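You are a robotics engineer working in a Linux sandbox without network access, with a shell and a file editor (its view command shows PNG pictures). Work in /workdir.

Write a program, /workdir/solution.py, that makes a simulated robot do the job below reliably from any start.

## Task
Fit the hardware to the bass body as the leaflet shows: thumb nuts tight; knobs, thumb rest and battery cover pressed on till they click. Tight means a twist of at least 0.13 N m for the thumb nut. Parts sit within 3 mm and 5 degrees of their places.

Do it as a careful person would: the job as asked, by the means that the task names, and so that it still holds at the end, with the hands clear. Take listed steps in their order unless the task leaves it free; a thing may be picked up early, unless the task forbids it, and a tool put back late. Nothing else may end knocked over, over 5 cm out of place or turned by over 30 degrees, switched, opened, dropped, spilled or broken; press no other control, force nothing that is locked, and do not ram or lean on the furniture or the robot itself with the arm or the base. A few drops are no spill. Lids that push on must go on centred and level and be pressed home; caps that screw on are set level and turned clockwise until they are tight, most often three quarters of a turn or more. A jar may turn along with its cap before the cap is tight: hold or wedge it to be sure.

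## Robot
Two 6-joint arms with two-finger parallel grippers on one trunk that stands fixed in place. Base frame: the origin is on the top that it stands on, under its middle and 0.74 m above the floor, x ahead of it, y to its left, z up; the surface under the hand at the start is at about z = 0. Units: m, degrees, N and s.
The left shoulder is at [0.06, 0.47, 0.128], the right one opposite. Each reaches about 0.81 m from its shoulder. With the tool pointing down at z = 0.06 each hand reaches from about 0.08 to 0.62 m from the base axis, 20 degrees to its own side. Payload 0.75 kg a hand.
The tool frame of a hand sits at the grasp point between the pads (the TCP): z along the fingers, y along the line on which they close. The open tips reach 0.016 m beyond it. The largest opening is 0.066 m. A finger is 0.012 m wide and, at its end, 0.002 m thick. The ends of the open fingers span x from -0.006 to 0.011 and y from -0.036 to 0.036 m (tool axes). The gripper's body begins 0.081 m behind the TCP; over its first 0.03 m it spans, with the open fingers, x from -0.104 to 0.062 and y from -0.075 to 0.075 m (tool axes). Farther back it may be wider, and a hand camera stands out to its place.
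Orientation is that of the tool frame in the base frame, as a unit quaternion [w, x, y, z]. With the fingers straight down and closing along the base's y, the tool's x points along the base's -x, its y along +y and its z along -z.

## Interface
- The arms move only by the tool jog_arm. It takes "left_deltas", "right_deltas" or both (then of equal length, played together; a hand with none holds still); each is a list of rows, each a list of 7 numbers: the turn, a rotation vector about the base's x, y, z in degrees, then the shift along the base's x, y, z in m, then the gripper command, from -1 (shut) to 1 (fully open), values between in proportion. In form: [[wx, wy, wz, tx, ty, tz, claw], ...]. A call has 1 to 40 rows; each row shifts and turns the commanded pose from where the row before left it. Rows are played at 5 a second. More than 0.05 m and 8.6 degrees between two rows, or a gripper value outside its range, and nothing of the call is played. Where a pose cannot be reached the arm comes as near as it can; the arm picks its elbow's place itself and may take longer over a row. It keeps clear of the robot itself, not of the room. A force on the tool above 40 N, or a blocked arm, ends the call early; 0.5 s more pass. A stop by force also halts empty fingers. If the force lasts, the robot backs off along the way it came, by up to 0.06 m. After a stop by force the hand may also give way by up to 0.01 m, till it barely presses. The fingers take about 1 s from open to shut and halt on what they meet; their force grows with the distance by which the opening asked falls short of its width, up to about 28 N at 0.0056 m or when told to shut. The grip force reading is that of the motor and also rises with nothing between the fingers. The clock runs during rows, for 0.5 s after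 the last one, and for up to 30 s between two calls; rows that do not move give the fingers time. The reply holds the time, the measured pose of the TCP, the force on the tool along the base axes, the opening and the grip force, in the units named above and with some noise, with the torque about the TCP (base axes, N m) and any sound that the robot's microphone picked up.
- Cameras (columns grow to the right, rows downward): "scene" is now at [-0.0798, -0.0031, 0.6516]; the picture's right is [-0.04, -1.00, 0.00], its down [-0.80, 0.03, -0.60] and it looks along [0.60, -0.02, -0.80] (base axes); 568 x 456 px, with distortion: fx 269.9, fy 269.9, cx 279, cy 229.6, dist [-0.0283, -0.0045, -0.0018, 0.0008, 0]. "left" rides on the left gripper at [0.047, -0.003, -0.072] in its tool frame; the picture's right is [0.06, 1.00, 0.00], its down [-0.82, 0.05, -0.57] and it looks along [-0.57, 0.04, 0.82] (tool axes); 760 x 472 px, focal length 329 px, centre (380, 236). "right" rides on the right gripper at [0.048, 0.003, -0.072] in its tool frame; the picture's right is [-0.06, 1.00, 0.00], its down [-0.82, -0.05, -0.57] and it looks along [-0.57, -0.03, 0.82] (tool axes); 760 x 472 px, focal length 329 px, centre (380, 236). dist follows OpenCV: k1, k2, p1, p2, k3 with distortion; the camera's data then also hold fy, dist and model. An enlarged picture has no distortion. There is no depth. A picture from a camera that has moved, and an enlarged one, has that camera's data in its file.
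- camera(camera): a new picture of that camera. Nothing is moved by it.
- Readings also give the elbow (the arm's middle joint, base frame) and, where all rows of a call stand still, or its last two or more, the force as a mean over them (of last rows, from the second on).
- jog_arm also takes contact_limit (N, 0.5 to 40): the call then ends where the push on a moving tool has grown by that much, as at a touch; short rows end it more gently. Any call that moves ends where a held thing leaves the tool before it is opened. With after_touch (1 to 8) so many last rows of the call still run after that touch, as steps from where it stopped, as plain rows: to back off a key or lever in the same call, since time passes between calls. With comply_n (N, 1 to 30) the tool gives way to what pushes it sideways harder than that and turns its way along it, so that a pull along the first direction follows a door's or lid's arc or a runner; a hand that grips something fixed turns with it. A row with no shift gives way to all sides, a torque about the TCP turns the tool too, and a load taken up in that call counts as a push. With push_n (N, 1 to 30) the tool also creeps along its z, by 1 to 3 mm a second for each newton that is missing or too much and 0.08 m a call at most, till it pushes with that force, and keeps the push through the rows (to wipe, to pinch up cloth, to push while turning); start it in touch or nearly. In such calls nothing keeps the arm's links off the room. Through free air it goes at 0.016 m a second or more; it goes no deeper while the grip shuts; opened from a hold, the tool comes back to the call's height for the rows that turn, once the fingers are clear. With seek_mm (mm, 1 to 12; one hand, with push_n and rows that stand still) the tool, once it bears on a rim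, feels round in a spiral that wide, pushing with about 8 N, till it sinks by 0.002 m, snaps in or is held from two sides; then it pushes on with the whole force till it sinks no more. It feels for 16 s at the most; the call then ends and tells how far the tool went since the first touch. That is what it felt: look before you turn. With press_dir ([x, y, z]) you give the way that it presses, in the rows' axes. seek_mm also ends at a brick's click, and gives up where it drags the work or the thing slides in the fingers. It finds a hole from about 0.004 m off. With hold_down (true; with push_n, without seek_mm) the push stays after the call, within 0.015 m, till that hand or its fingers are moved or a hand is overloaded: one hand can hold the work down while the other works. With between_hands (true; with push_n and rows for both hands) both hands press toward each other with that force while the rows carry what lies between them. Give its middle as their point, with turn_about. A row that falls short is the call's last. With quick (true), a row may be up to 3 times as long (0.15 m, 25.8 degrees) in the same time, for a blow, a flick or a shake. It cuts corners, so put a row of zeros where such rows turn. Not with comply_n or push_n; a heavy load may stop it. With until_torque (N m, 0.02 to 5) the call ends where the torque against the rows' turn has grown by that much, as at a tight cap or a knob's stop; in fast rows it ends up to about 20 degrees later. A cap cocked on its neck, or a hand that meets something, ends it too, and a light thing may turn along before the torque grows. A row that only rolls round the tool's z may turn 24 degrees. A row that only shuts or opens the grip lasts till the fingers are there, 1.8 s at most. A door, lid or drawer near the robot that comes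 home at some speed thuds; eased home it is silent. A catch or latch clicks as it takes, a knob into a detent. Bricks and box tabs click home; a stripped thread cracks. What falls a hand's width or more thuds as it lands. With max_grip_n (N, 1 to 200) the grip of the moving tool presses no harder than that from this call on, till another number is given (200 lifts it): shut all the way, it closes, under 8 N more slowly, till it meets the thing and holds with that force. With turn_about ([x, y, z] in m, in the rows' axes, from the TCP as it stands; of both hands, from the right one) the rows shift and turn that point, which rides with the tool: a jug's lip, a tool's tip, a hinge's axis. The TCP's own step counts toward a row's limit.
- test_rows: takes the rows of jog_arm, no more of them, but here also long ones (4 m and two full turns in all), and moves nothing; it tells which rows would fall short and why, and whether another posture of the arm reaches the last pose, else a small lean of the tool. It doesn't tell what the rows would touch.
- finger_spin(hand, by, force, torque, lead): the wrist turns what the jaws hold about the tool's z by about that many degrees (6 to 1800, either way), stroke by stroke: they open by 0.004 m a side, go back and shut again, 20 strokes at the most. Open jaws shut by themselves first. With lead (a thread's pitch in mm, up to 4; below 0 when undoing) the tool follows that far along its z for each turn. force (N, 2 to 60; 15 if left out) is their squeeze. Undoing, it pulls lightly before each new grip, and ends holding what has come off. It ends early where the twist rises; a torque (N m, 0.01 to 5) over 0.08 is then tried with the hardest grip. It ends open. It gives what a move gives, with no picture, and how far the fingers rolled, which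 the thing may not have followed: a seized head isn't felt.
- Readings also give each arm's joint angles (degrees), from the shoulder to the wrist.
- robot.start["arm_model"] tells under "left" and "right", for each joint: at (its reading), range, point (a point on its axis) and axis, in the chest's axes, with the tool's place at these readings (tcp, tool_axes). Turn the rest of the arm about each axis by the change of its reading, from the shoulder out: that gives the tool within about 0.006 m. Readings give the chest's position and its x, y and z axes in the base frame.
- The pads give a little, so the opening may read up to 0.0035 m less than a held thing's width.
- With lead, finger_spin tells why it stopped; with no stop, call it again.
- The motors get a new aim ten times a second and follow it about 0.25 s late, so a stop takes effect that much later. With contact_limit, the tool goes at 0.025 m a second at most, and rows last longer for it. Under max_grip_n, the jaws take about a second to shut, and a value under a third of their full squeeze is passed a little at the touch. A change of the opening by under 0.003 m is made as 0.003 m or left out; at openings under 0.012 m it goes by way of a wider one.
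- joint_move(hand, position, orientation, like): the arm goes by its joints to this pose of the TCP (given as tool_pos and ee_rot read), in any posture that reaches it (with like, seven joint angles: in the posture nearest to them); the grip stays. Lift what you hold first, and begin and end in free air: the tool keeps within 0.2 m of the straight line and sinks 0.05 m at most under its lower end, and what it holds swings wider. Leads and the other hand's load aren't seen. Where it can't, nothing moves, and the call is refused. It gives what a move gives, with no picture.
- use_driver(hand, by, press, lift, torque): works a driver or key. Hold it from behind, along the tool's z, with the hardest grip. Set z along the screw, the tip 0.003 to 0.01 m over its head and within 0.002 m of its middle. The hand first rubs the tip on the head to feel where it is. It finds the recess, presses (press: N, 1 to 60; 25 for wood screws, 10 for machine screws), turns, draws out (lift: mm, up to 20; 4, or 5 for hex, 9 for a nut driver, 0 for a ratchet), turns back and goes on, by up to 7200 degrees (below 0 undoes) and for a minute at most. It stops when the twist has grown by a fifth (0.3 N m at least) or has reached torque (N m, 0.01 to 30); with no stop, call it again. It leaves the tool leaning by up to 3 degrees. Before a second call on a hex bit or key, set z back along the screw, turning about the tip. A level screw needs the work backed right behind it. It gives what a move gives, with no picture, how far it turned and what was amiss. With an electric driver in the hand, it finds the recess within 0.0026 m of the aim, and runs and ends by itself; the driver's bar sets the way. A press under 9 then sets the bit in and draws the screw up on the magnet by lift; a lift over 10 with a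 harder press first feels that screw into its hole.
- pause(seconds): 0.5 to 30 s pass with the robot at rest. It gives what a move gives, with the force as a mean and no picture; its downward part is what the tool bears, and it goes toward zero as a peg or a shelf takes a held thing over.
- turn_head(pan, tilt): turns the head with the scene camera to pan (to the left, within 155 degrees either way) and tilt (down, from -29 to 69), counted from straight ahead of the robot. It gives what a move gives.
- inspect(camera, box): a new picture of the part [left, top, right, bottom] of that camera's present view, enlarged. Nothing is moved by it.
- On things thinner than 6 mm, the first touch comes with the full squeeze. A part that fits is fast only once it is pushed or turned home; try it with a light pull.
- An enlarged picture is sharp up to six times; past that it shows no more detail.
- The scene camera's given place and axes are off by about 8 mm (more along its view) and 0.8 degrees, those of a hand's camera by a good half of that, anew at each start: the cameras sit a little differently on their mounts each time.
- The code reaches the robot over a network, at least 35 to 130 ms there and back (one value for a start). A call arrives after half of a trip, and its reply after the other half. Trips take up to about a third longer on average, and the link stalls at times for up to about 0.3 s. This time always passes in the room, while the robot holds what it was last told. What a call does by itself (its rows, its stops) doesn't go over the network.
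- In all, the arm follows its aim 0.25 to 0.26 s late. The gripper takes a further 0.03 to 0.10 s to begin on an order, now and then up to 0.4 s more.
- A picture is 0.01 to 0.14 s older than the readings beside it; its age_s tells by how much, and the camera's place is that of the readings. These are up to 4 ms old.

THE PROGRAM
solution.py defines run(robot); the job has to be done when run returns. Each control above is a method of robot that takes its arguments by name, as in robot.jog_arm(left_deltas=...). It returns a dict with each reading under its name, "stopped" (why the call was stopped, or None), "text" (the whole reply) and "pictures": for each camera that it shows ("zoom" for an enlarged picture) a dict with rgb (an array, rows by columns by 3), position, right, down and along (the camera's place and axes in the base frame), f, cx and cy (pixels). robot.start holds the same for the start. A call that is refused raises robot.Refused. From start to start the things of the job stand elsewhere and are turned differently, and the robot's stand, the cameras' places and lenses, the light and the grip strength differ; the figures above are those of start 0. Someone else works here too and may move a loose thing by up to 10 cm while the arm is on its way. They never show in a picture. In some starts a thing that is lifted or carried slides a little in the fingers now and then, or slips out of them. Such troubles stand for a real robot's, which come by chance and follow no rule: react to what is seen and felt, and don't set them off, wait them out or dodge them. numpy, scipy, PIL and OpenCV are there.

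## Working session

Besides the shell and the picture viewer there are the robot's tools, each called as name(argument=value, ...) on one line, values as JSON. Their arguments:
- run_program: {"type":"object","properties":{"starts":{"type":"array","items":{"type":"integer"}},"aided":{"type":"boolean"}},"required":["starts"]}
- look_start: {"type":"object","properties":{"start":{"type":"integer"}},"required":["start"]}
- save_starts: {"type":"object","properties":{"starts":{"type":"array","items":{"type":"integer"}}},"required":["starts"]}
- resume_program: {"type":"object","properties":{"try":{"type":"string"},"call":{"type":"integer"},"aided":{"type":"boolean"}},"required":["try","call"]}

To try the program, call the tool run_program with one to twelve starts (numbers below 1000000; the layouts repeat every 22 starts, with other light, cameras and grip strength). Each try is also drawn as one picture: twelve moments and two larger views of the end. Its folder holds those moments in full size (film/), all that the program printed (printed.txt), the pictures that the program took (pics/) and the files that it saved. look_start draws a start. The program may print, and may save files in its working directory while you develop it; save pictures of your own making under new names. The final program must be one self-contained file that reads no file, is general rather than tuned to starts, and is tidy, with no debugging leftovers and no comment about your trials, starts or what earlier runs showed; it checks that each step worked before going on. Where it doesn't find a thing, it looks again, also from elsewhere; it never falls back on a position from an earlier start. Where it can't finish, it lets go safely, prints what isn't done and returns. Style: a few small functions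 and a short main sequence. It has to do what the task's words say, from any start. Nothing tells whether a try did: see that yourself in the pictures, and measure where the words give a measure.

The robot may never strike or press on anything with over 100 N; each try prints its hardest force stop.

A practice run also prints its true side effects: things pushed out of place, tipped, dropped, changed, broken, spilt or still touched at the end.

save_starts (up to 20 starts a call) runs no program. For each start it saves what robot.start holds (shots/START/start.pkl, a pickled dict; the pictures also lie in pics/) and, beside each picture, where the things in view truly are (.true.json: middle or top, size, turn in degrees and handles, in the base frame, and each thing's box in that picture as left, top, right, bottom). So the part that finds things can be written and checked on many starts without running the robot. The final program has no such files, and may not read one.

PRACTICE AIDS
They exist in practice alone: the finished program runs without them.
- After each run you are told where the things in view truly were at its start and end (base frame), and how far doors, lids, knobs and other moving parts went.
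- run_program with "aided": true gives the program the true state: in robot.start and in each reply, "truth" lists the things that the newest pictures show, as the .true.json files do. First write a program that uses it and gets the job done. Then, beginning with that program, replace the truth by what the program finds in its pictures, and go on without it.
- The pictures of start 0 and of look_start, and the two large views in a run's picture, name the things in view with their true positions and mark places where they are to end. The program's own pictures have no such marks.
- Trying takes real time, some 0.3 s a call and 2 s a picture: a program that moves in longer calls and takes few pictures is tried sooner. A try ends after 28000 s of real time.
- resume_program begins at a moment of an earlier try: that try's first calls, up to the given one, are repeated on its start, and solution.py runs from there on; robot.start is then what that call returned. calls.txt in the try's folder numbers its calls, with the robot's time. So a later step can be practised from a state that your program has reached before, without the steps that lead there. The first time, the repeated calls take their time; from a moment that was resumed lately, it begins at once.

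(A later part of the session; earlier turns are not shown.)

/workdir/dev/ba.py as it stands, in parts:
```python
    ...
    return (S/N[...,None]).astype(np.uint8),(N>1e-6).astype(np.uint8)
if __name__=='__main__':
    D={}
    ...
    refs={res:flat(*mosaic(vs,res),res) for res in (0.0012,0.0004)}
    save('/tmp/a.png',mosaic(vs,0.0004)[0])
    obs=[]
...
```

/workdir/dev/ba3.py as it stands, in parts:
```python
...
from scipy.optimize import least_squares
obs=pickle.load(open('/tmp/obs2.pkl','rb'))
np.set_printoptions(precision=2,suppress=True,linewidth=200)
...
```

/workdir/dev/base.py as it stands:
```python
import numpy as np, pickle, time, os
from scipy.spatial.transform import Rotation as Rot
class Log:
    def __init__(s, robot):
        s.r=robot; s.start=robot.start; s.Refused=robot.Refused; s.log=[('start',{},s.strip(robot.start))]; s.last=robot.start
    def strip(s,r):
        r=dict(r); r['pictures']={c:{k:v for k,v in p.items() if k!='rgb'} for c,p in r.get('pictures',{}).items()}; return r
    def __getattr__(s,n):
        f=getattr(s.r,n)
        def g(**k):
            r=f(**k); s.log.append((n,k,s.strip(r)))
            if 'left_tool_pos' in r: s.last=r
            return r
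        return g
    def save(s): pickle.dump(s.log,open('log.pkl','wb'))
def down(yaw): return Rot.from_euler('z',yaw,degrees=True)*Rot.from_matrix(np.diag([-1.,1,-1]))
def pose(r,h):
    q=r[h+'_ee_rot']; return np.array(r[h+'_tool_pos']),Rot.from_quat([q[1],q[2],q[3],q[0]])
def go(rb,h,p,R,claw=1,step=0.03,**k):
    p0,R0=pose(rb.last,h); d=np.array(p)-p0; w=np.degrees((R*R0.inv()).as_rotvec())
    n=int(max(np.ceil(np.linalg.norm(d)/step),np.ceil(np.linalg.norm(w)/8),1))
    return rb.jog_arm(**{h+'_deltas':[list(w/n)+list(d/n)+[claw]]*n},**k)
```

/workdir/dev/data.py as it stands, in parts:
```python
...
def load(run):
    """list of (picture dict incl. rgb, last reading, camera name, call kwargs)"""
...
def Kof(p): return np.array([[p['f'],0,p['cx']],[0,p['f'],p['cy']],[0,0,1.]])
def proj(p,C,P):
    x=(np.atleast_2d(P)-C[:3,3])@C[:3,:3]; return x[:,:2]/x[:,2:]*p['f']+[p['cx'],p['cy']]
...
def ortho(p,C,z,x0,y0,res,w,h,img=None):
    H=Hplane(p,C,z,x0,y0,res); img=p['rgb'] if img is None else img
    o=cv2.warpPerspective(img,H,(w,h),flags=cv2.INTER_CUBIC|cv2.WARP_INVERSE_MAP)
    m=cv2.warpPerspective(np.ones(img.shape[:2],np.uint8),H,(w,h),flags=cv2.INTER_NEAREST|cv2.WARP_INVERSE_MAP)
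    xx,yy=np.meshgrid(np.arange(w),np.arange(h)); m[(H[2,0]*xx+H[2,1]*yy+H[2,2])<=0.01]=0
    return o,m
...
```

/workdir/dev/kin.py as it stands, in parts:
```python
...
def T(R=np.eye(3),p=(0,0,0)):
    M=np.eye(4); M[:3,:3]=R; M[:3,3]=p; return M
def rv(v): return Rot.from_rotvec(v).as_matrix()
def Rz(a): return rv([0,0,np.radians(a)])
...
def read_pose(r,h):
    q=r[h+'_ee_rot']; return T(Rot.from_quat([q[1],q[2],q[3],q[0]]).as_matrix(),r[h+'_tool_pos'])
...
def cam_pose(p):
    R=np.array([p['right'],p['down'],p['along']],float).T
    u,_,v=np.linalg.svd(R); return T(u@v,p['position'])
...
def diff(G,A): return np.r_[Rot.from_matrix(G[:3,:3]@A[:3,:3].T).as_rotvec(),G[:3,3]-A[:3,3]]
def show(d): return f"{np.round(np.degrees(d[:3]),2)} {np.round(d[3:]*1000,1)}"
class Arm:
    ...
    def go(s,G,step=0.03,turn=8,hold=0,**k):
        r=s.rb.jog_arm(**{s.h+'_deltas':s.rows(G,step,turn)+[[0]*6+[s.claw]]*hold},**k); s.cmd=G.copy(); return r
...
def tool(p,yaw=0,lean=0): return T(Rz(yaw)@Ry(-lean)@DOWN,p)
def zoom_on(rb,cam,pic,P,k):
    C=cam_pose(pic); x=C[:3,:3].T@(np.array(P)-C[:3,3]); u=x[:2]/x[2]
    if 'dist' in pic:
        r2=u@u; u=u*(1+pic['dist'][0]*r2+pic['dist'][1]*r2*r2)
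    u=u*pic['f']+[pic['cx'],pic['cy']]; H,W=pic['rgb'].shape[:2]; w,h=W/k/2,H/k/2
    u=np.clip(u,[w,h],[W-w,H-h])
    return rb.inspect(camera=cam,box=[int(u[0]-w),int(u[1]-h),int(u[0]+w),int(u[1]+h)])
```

```bash
cd /workdir; cat > solution.py <<'EOF'
import sys; sys.path.insert(0,'/workdir/dev')
from base import Log
from kin import *
def run(robot):
    rb=Log(robot)
    try: main(rb)
    finally: rb.save()
def main(rb):
    A={h:Arm(rb,h) for h in ('left','right')}
    tr=rb.start['truth']+[dict(name='nut',centre=[0.346,-0.243,0.008],yaw=0)]
    seen=set()
    for t in tr:
        if t['name'] in seen or t['name']=='bass body': continue
        if t['name']=='dome knob' and t['centre'][0]<0.3: continue
        seen.add(t['name']); c=np.array(t['centre']); h='left' if c[1]>0 else 'right'; a=A[h]
        sh=np.array([0.06,0.47*np.sign(c[1])]); d=c[:2]-sh; az=np.degrees(np.arctan2(d[1],d[0])); rad=np.linalg.norm(d)
        big=t['name'] in ('pickup','control plate','bridge plate')
        views=[(0,35 if rad>0.5 else 25),(70,10),(-70,10)] if rad<0.5 else [(0,35),(0,15),(35,25),(-35,25)]
        if t['name']=='battery cover': views=[(0,35),(0,55),(20,40)]
        for dy,lean in views:
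            G=tool(c,az+dy,lean)@T(p=[0.015,0,-0.09 if big else -0.055]); G[2,3]=max(G[2,3],0.075 if c[1]<-0.2 else 0.055)
            U=a.cmd.copy(); U[2,3]=max(U[2,3],0.1); a.go(U); U=G.copy(); U[2,3]=max(U[2,3],0.1); a.go(U)
            r=a.go(G,hold=2)
            pic=rb.camera(camera=h)['pictures'][h]
            if not big: zoom_on(rb,h,pic,c,2.5)
EOF
```

```text
(no output)
```

run_program(starts=[0], aided=true)

```text
start 0: the program ran to its end; ended at 162 s after 151 calls; force stops 0; side effects: none; picture: runs/005_start0/film.png
truly, at the start (base frame, m): bass body middle [0.379, 0.005, 0.028], turned -90.0 degrees; pickup middle [0.262, 0.397, 0.014], turned -105.0 degrees; pickup middle [0.397, 0.438, 0.014], turned 21.0 degrees; preamp module middle [0.596, 0.351, 0.009], turned -68.0 degrees; block battery middle [0.57, 0.476, 0.009], turned -88.0 degrees; bridge plate middle [0.384, -0.313, 0.006], turned -78.0 degrees; saddle middle [0.358, -0.389, 0.009], turned -141.0 degrees; saddle middle [0.319, -0.449, 0.009], turned -68.0 degrees; saddle middle [0.493, -0.273, 0.009], turned 152.0 degrees; saddle middle [0.319, -0.553, 0.009], turned 113.0 degrees; control plate middle [0.103, -0.216, 0.016], turned -54.0 degrees; battery cover middle [0.664, 0.175, 0.006], turned 88.0 degrees; thumb rest middle [0.292, 0.265, 0.008], turned -115.0 degrees; dome knob middle [0.159, 0.258, 0.009], turned 24.0 degrees; dome knob middle [0.34, 0.247, 0.009], turned -77.0 degrees; dome knob middle [0.655, 0.408, 0.009], turned 101.0 degrees
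truly, at the end (base frame, m): bass body middle [0.379, 0.005, 0.028], turned -90.0 degrees; pickup middle [0.262, 0.397, 0.014], turned -105.0 degrees; pickup middle [0.397, 0.438, 0.014], turned 21.0 degrees; preamp module middle [0.596, 0.351, 0.009], turned -68.0 degrees; block battery middle [0.57, 0.476, 0.009], turned -88.0 degrees; bridge plate middle [0.384, -0.313, 0.006], turned -78.0 degrees; saddle middle [0.358, -0.389, 0.009], turned -141.0 degrees; saddle middle [0.319, -0.449, 0.009], turned -68.0 degrees; saddle middle [0.493, -0.273, 0.009], turned 152.0 degrees; saddle middle [0.319, -0.553, 0.009], turned 113.0 degrees; control plate middle [0.103, -0.216, 0.016], turned -54.0 degrees; battery cover middle [0.664, 0.175, 0.006], turned 88.0 degrees; thumb rest middle [0.292, 0.265, 0.008], turned -115.0 degrees; dome knob middle [0.159, 0.258, 0.009], turned 24.0 degrees; dome knob middle [0.34, 0.247, 0.009], turned -77.0 degrees; dome knob middle [0.655, 0.408, 0.009], turned 101.0 degrees
```

```bash
cd /workdir; cat > dev/sheet.py <<'EOF'
import sys,cv2,numpy as np
def sheet(files,out='/tmp/a.png',cols=3,scale=1.0,gamma=1.0,crop=None):
    ims=[]
    for f in files:
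        im=cv2.imread(f) if isinstance(f,str) else np.ascontiguousarray(f[:,:,::-1])
        if crop: im=im[crop[1]:crop[3],crop[0]:crop[2]]
        im=(255*(im/255.)**gamma).astype(np.uint8)
        im=cv2.resize(im,None,fx=scale,fy=scale,interpolation=cv2.INTER_AREA if scale<1 else cv2.INTER_CUBIC)
        if isinstance(f,str): cv2.putText(im,f.split('/')[-1][:-4],(3,14),0,0.5,(255,255,255),1)
        ims.append(im)
    h=max(i.shape[0] for i in ims); w=max(i.shape[1] for i in ims); rows=(len(ims)+cols-1)//cols
    W=np.zeros((rows*h,cols*w,3),np.uint8)
    for k,i in enumerate(ims): W[k//cols*h:k//cols*h+i.shape[0],k%cols*w:k%cols*w+i.shape[1]]=i
    cv2.imwrite(out,W)
if __name__=='__main__':
    sheet(sys.argv[4:],cols=int(sys.argv[1]),scale=float(sys.argv[2]),gamma=float(sys.argv[3]))
EOF
cd runs/005_start0/pics; ls *zoom.png | wc -l; python3 /workdir/dev/sheet.py 5 0.5 0.6 *zoom.png
```

```text
23
```

View /tmp/a.png

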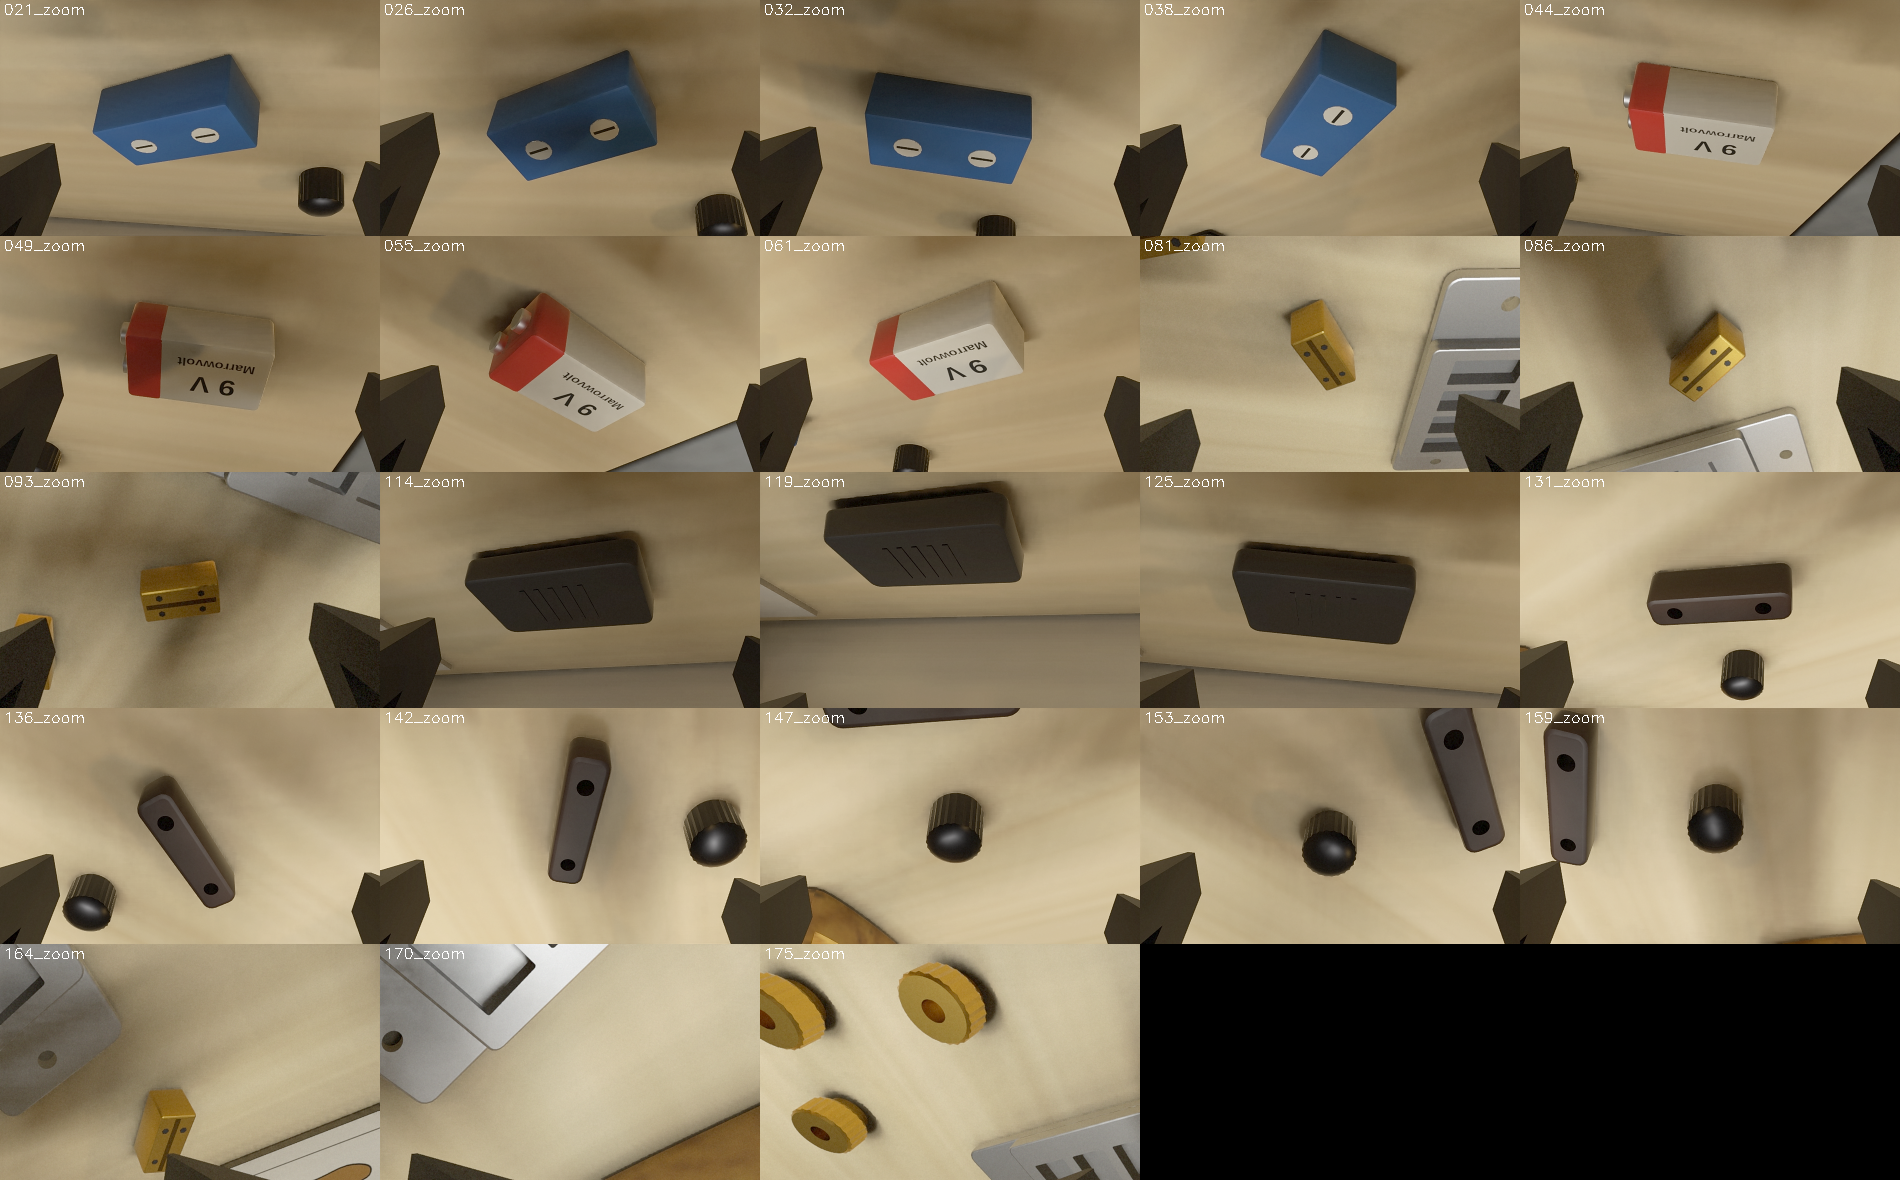

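```bash
cd /workdir/runs/005_start0/pics; ls | grep -v json | grep -v zoom | tr '\n' ' '; python3 - <<'EOF'
import sys; sys.path.insert(0,'/workdir/dev')
from data import *
from sheet import sheet
L,V=load('/workdir/runs/005_start0')
F=[v['pic']['file'] for v in V if v['kind']=='camera']
sheet([F[i] for i in (0,1,11,12,13,17,18,19,29)],cols=3,scale=0.8,gamma=0.7)
cmd={h:read_pose(L[0][2],h) for h in ('left','right')}
for n,k,r in L[1:]:
    if n=='jog_arm':
        for h in cmd:
            for row in k.get(h+'_deltas',[]): cmd[h]=T(rv(np.radians(row[:3]))@cmd[h][:3,:3],cmd[h][:3,3]+row[3:6])
            d=diff(read_pose(r,h),cmd[h])
            if h+'_deltas' in k and np.linalg.norm(d[3:])>0.025: print(r['time'],h,show(d),r[h+'_joint angles'],r['stopped'],[x for x in r if 'short' in x or 'reach' in x]); cmd[h]=read_pose(r,h)
EOF
```

```text
000_left.png 000_right.png 000_scene.png 005_left.png 009_left.png 015_left.png 020_left.png 025_left.png 031_left.png 037_left.png 043_left.png 048_left.png 054_left.png 060_left.png 065_right.png 070_right.png 075_right.png 080_right.png 085_right.png 092_right.png 098_right.png 102_right.png 108_right.png 113_left.png 118_left.png 124_left.png 130_left.png 135_left.png 141_left.png 146_left.png 152_left.png 158_left.png 163_right.png 169_right.png 174_right.png 86.2 right [ -2.3    8.73 -61.84] [113.3 -49.8   1.4] [51.5, -35.2, 0.0, 148.1, -7.6, 49.8, 38.1] stopped in row 12 (right hand): the arm was blocked (upper arm on something outside); the commanded pose is now the measured one []
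104.9 left [ 1.02  2.77 -0.55] [ -5.4   5.3 -27.2] [25.5, 37.2, 0.0, 70.1, 1.3, 40.7, -1.8] None []
107.1 left [-1.2  -2.71  0.34] [ 3.  -2.4 49.3] [25.8, 30.1, 0.0, 93.6, 15.3, 1.4, -15.7] None ['left hand out of reach, approached as far as the arm can']
108.4 left [ 1.    2.45 -0.59] [ -3.6  -0.6 -30.6] [25.8, 28.3, 0.0, 91.9, 6.9, 7.5, -7.4] None []
109.8 left [ 0.23 -2.61  0.04] [ 2.1  1.5 24.9] [32.5, 33.5, 0.0, 71.1, -25.1, 41.3, 39.6] None []
112.4 left [1.4  2.24 0.22] [ -1.2   0.7 -27.4] [32.5, 36.0, 0.0, 71.1, -25.3, 41.4, 39.8] None []
115.6 left [-2.62 -0.85  0.74] [ 6.  -3.6 33.2] [40.8, -27.8, 0.0, 140.9, 0.8, 42.0, -1.2] None []
```

View /tmp/a.png

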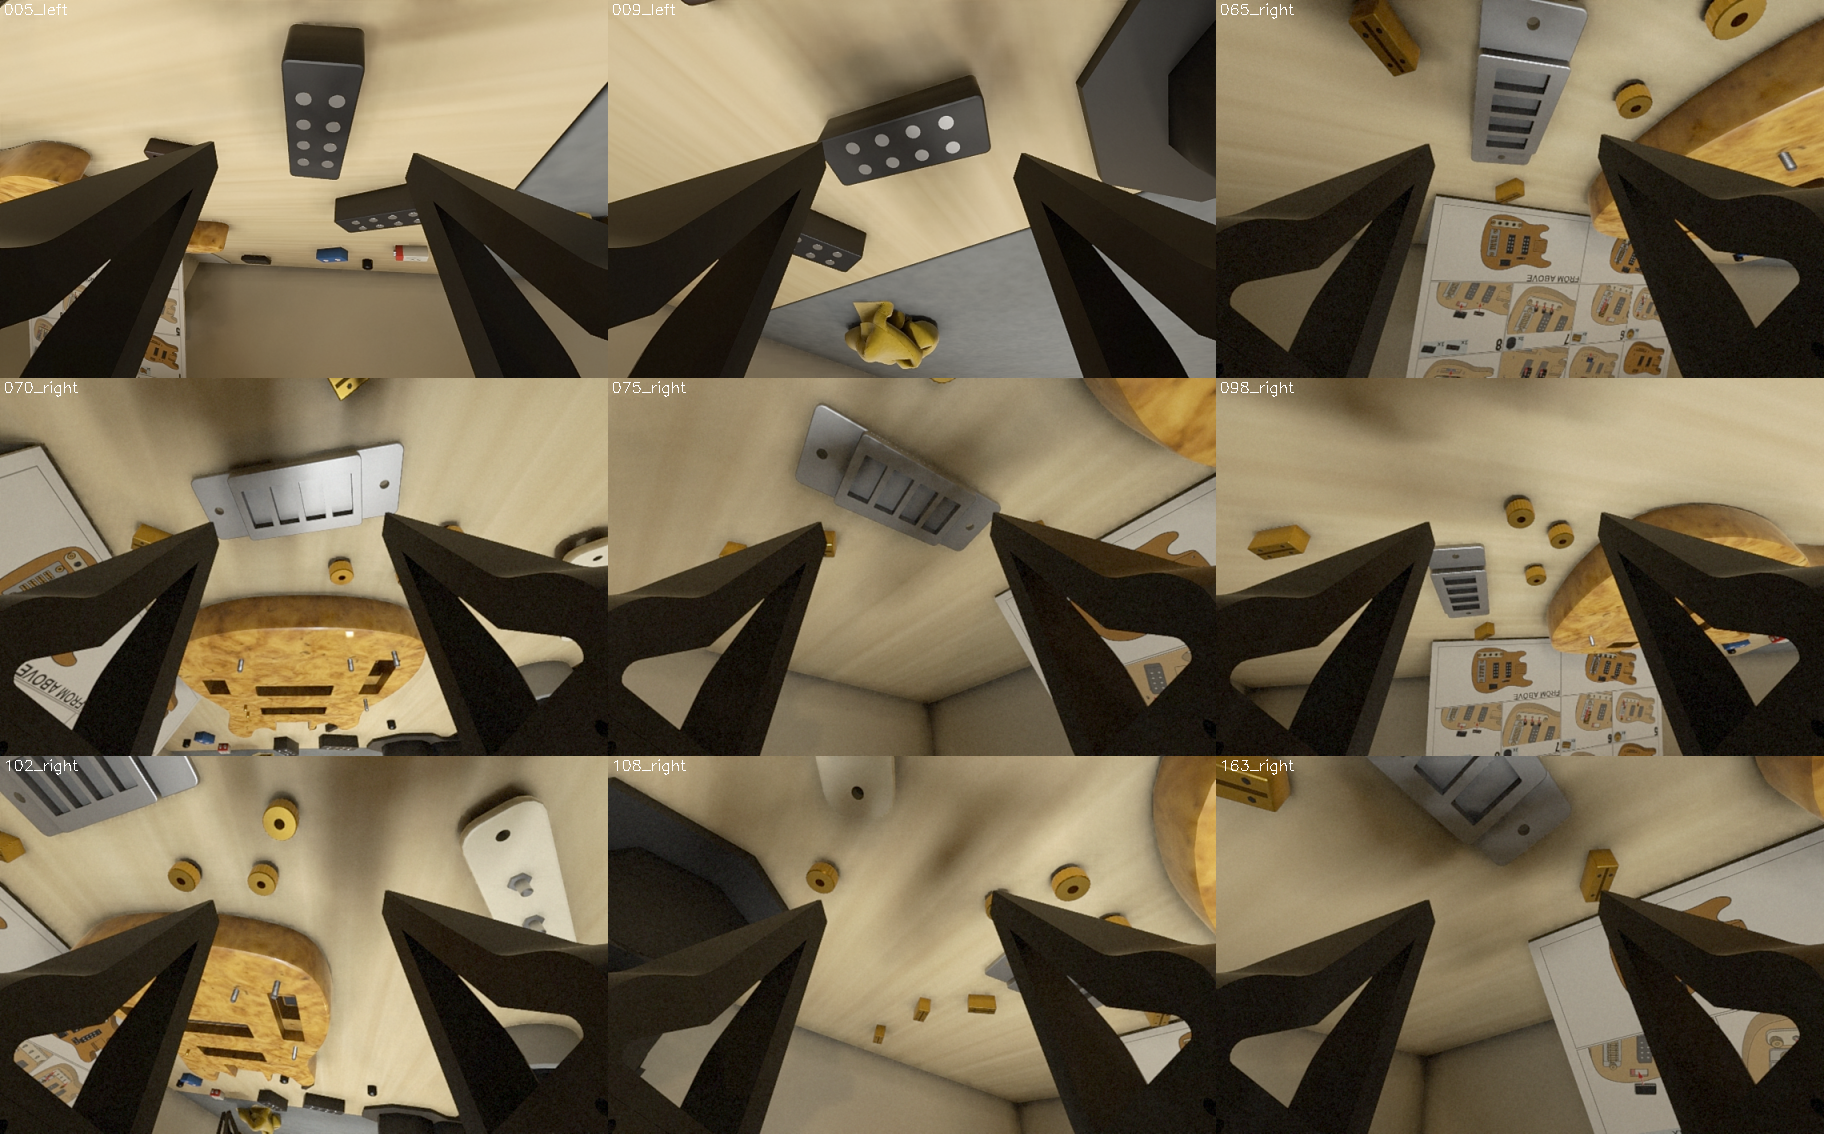

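View /workdir/runs/005_start0/film.png

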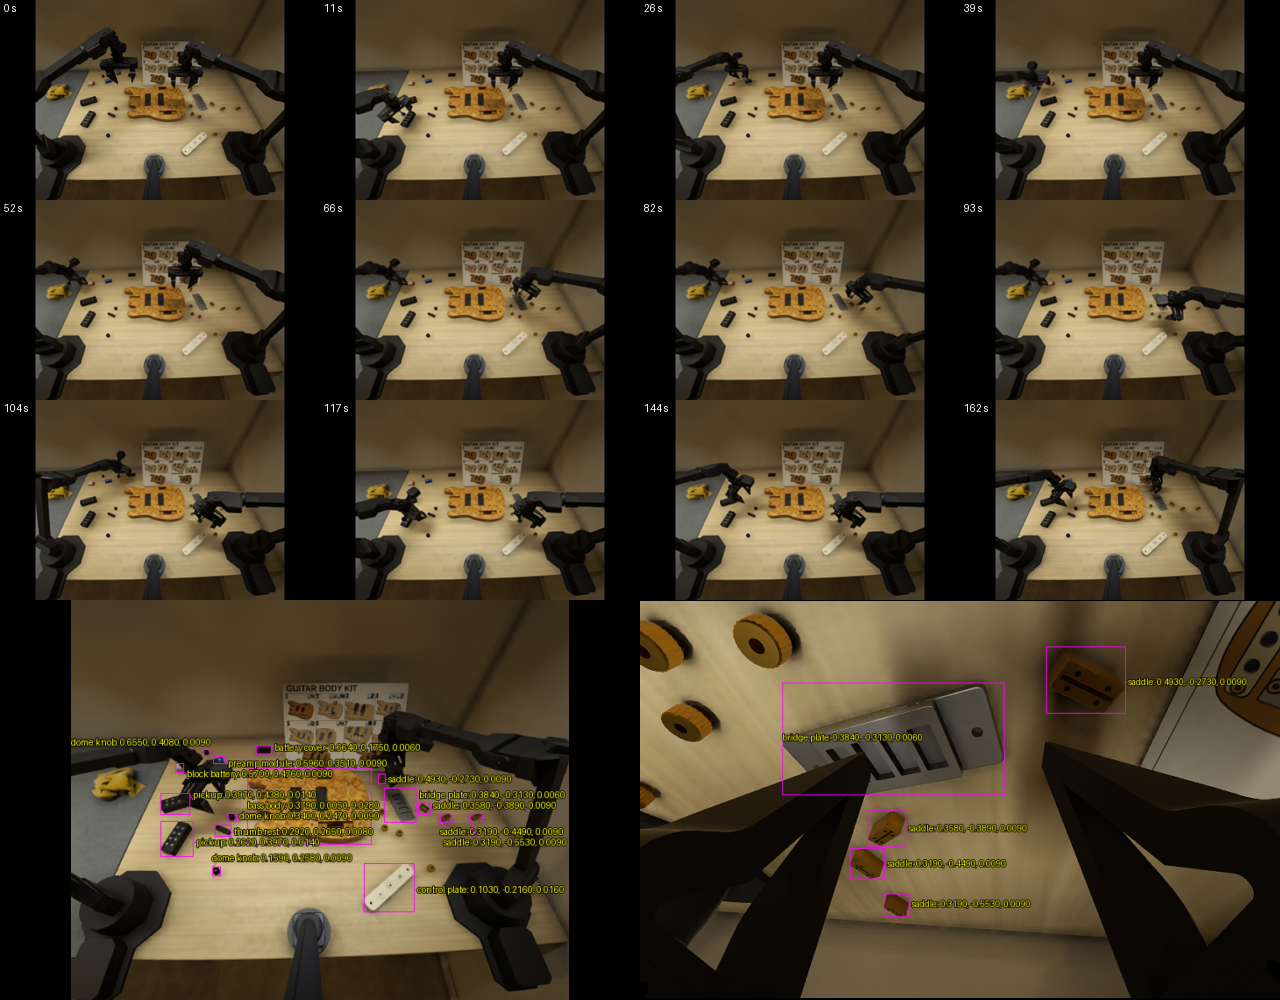

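```bash
cd /workdir; python3 - <<'EOF'
import sys; sys.path.insert(0,'/workdir/dev')
from data import *
from sheet import sheet
L=pickle.load(open('runs/005_start0/log.pkl','rb'))
for n,k,r in L[1:]:
    if n=='jog_arm' and 78<r['time']<88: print(r['time'],len(k['right_deltas']),np.round(k['right_deltas'][0],3),r['right_tool_pos'],r['right_joint angles'],r['right_elbow'],r['right_contact_force'])
ims=[]
for s in (0,1,2,3,4,5,6,9,12,13,15,19):
    p=pickle.load(open(f'shots/{s}/start.pkl','rb'))['pictures']['scene']; C=cam_pose(p)
    y,x=np.meshgrid(np.linspace(0.9,-0.9,450),np.linspace(0.95,-0.25,300)); P=np.c_[x.ravel(),y.ravel(),0*x.ravel()]
    W=np.linalg.inv(C); u,_=cv2.projectPoints(P,cv2.Rodrigues(W[:3,:3])[0],W[:3,3],Kof(p),p['dist']); u=u.reshape(300,450,2).astype(np.float32)
    o=cv2.remap(p['rgb'],u,None,cv2.INTER_LINEAR)
    for yy in (-0.8,-0.7,-0.6,0.6): cv2.line(o,(int((0.9-yy)*250),0),(int((0.9-yy)*250),299),(0,255,0),1)
    for xx in (0.5,0.6,0.7): cv2.line(o,(0,int((0.95-xx)*250)),(449,int((0.95-xx)*250)),(0,255,255),1)
    ims.append(o)
sheet(ims,cols=4,gamma=0.7)
EOF
```

```text
81.1 18 [ 0.000e+00  0.000e+00 -7.778e+00 -1.000e-03  2.000e-03  0.000e+00
  1.000e+00] [0.339, -0.371, 0.1048] [26.5, -8.0, 0.0, 124.2, -11.6, 62.2, 86.5] [0.0752, -0.462, 0.4332] [-4.5, -2.6, -1.5]
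82.3 3 [ 0.     0.     0.     0.     0.    -0.025  1.   ] [0.3408, -0.3695, 0.0827] [26.7, -5.6, 0.0, 126.4, -12.4, 57.4, 88.0] [0.0869, -0.4569, 0.432] [0.2, -0.8, 3.5]
83.4 1 [0.    0.    0.    0.    0.    0.025 1.   ] [0.3384, -0.3713, 0.0946] [26.7, -6.1, 0.0, 124.3, -12.0, 61.9, 87.2] [0.0839, -0.458, 0.433] [0.8, 0.2, -4.3]
86.2 17 [ 2.490e-01 -1.097e+00  7.896e+00 -1.500e-02  6.000e-03  0.000e+00
  1.000e+00] [0.2077, -0.3167, 0.1014] [51.5, -35.2, 0.0, 148.1, -7.6, 49.8, 38.1] [-0.0169, -0.567, 0.4081] [0.3, -1.2, -2.2]
87.4 3 [ 0.     0.     0.     0.     0.    -0.009  1.   ] [0.2083, -0.3157, 0.0963] [51.6, -34.9, 0.0, 149.1, -7.9, 47.8, 38.6] [-0.016, -0.5659, 0.408] [-0.5, -0.9, 3.9]
```

View /tmp/a.png

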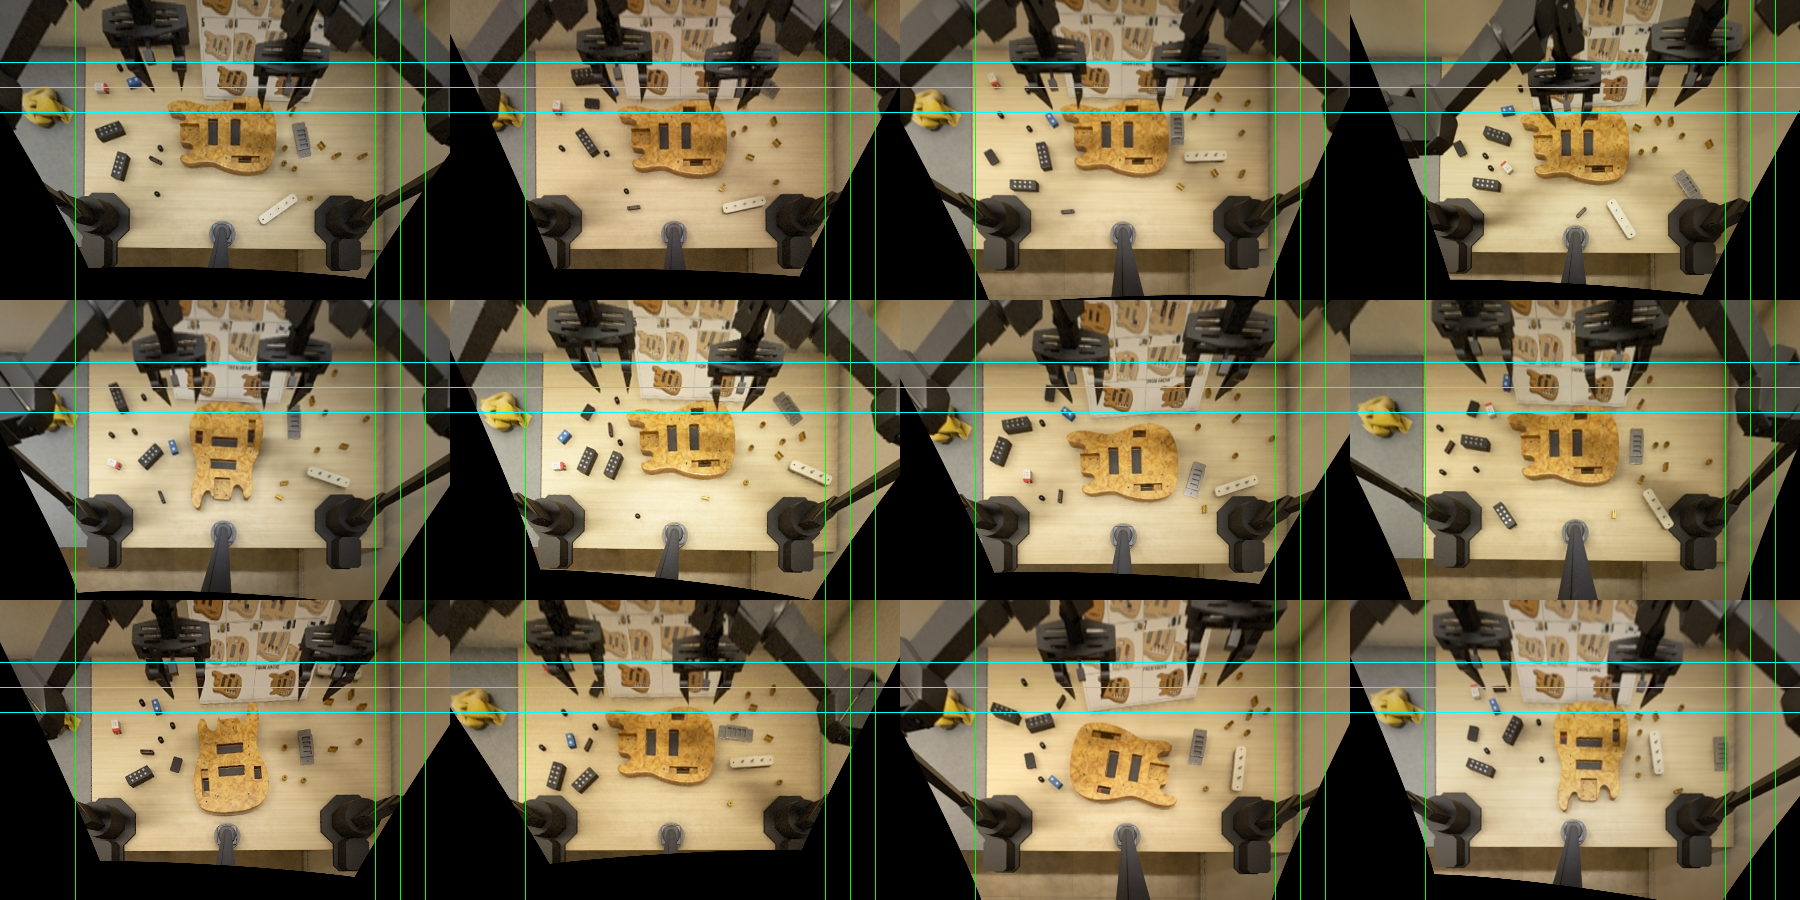

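```bash
cd /workdir
cat > dev/ba4.py <<'EOF'
import sys; sys.path.insert(0,'/workdir/dev')
from data import *
obs=pickle.load(open('/tmp/obs2.pkl','rb'))
F=T(Rz(0.62),[0,0,0]); res=0.0002; w,h=2200,1600; st=[]
for o in obs:
    o['C']=F@o['C']; o['P']=o['P']@F[:3,:3].T
    if o['cam']=='scene' or len(o['P'])<100: continue
    p=dict(o['pic']); p['rgb']=cv2.imread(p['file'])[:,:,::-1].copy()
    fm=(cv2.GaussianBlur(p['rgb'],(0,0),3).max(2)<45).astype(np.uint8); n,l=cv2.connectedComponents(fm); fm=np.isin(l,[x for x in set(l[-1])|set(l[:,0])|set(l[:,-1]) if x]); fm=cv2.dilate(fm.astype(np.uint8),np.ones((9,9)))
    im,m=ortho(p,o['C'],0.042,-0.22,0.16,res,w,h); f,_=ortho(p,o['C'],0.042,-0.22,0.16,res,w,h,fm)
    xx,yy=np.meshgrid(-0.22+res*np.arange(w),0.16-res*np.arange(h)); c=o['C'][:3,3]; d=np.sqrt((xx-c[0])**2+(yy-c[1])**2+(c[2]-0.042)**2)
    wt=((m>0)&(f==0))*((c[2]-0.042)/d)**12/d**2
    wt=wt.astype(np.float32)
    if not st: st=[np.zeros((h,w,3),np.float32),np.zeros((h,w),np.float32)+1e-12]
    st[0]+=im*wt[...,None]; st[1]+=wt
im=(st[0]/st[1][...,None]).astype(np.uint8); save('/tmp/top.png',im); pickle.dump(obs,open('/tmp/obs3.pkl','wb'))
g=(255*(im/255.)**0.7).astype(np.uint8)
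for x in range(-200,201,50): cv2.line(g,(int((x+220)*5),0),(int((x+220)*5),20),(255,255,255),2); cv2.putText(g,str(x),(int((x+220)*5),45),0,0.8,(255,255,255),2)
for y in range(-150,151,50): cv2.line(g,(0,int((160-y)*5)),(20,int((160-y)*5)),(255,255,255),2); cv2.putText(g,str(y),(25,int((160-y)*5)),0,0.8,(255,255,255),2)
save('/tmp/a.png',cv2.resize(g,None,fx=0.7,fy=0.7,interpolation=cv2.INTER_AREA))
EOF
time python3 dev/ba4.py
```

```text
real	0m18.524s
user	0m21.283s
sys	0m1.995s
```

View /tmp/a.png

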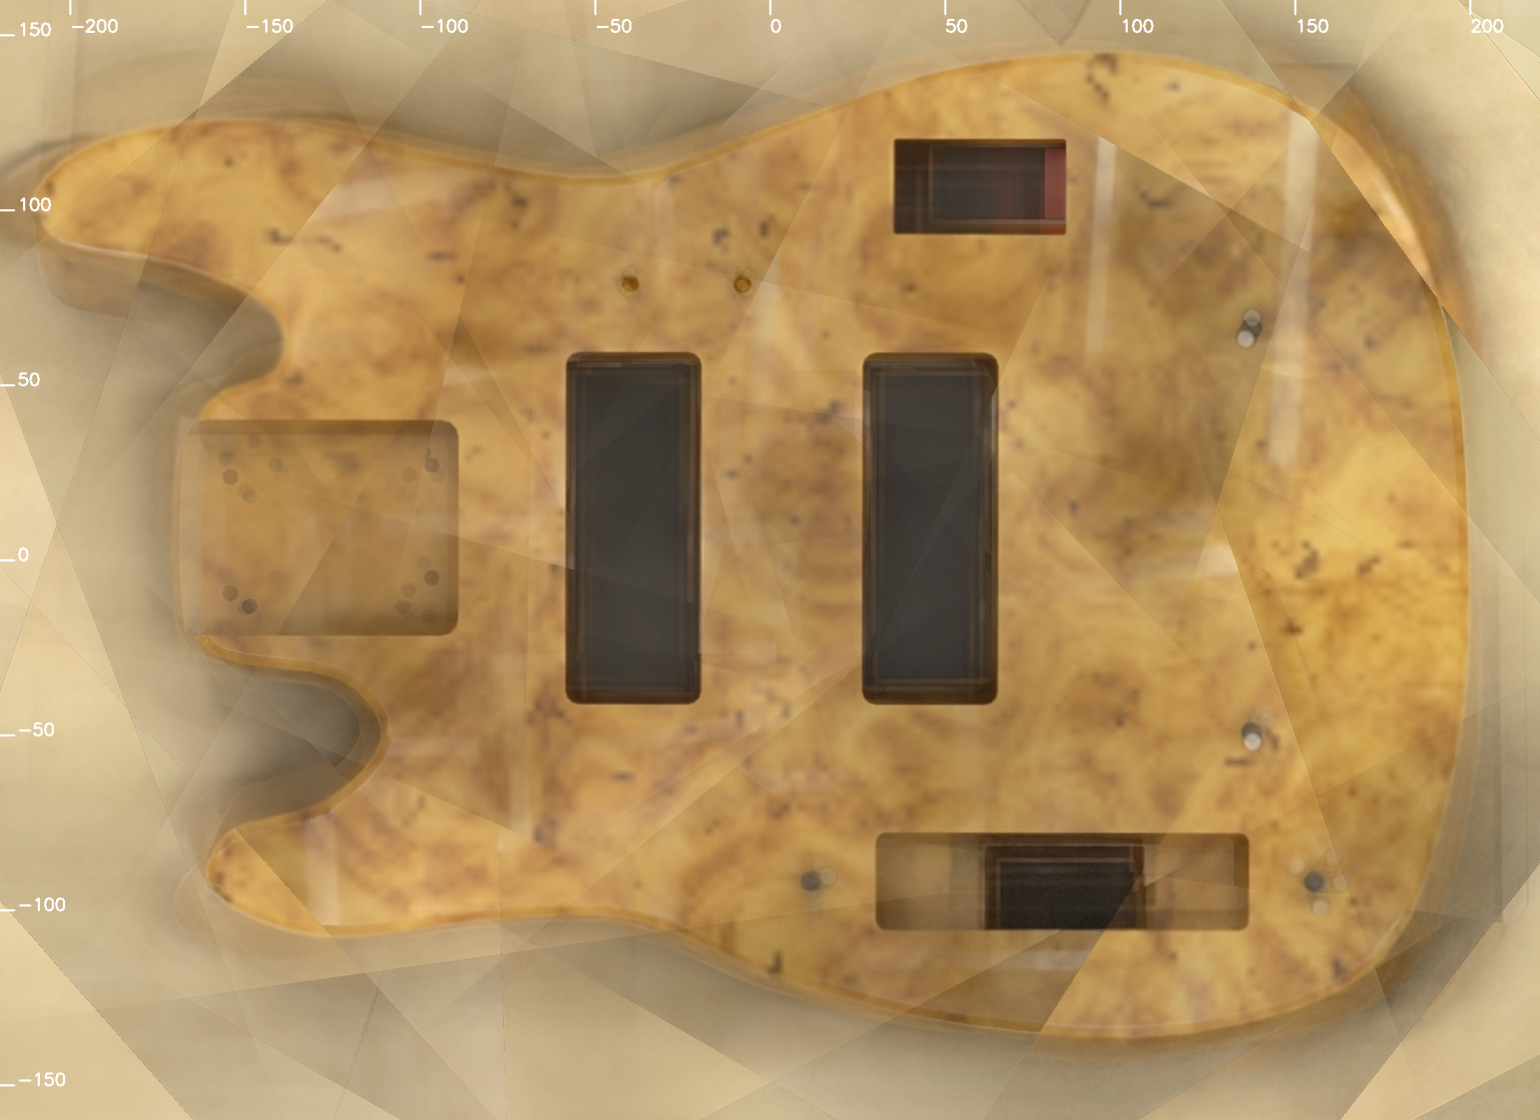

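```bash
cd /workdir; cat > dev/meas.py <<'EOF'
import sys; sys.path.insert(0,'/workdir/dev')
from data import *
from scipy.ndimage import map_coordinates
im=cv2.imread('/tmp/top.png')[:,:,::-1].astype(float)[...,0]
def edge(ax,v,a,b):
    s=np.arange(-2,2,0.02); t=np.linspace(a,b,60)
    X,Y=(np.meshgrid(v+s,t) if ax=='x' else np.meshgrid(v+s,t)[::-1])
    pr=map_coordinates(im,[(160-Y)*5,(X+220)*5],order=3); out=[]
    for q in (pr[:30].mean(0),pr[30:].mean(0)):
        g=np.abs(np.gradient(q)); g=np.clip(g-0.4*g.max(),0,None); out.append(v+(g*s).sum()/g.sum())
    return np.array(out)
for n,(x0,x1,y0,y1) in dict(p1=(-58.3,-19.7,-41,59),p2=(26.5,65,-41,59),bat=(35.5,84.5,93,120.3),ctl=(30.3,136.7,-105.5,-78),neck=(-150,-89,-21.3,39.7)).items():
    e=[edge('x',x0,y0+5,y1-5),edge('x',x1,y0+5,y1-5),edge('y',y0,x0+5,x1-5),edge('y',y1,x0+5,x1-5)]
    print(n,'centre',np.round([(e[0]+e[1]).mean()/2,(e[2]+e[3]).mean()/2],2),'size',np.round([(e[1]-e[0]).mean(),(e[3]-e[2]).mean()],2),'slopes',np.round([x[1]-x[0] for x in e],2))
# views of studs / pockets from the side: ortho at several heights
obs=pickle.load(open('/tmp/obs3.pkl','rb')); 
from sheet import sheet
ims=[]
for P in ([137.7,66],[137.7,-49],[11.7,-92],[155.3,-92],[-40,79],[-8,79]):
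    P=np.r_[np.array(P)/1000,0.049]; c=[]
    for o in obs:
        if o['cam']=='scene' or len(o['P'])<150: continue
        d=o['C'][:3,3]-P; r=np.linalg.norm(d); u=proj(o['pic'],o['C'],P)[0]
        if 40<u[0]<720 and 30<u[1]<(170 if abs(u[0]-380)>70 else 440) and d[2]/r<0.8 and (np.linalg.inv(o['C'])@[*P,1])[2]>0: c.append((r,o))
    c.sort(key=lambda x:x[0])
    for r,o in c[:2]:
        d=o['C'][:3,3]-P; n=np.r_[d[:2],0]/np.linalg.norm(d[:2]); t=np.cross([0,0,1],n)
        a,z=np.meshgrid(np.arange(-8,8,0.05),np.arange(22,-4,-0.05)); Q=np.r_[P[:2],0.042]+a[...,None]*t/1000+z[...,None]*np.array([0,0,0.001])
        u=proj(o['pic'],o['C'],Q.reshape(-1,3)).reshape(*a.shape,2).astype(np.float32)
        g=cv2.remap(cv2.imread(o['pic']['file'])[:,:,::-1].copy(),u,None,cv2.INTER_CUBIC)
        for zz in range(0,21,2): cv2.line(g,(0,(22-zz)*20),(30 if zz%10 else 60,(22-zz)*20),(255,255,255),1)
        for aa in range(-6,7): cv2.line(g,(160+aa*20,0),(160+aa*20,520 if aa==0 else 20),(0,255,0),1)
        ims.append(g)
sheet(ims,cols=6,scale=0.7,gamma=0.7)
EOF
python3 dev/meas.py
```

```text
p1 centre [-39.15   9.2 ] size [ 38.72 100.69] slopes [ 0.08  0.15 -0.05 -0.02]
p2 centre [45.7   9.04] size [ 38.9  100.68] slopes [ 0.09  0.1  -0.02 -0.02]
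bat centre [ 59.92 106.73] size [49.3  27.38] slopes [ 0.03  0.03 -0.11 -0.01]
ctl centre [ 83.43 -91.74] size [106.73  27.83] slopes [-0.01  0.03 -0.05 -0.07]
neck centre [-119.96    9.33] size [61.81 61.72] slopes [-0.1   0.04 -0.07 -0.07]
```

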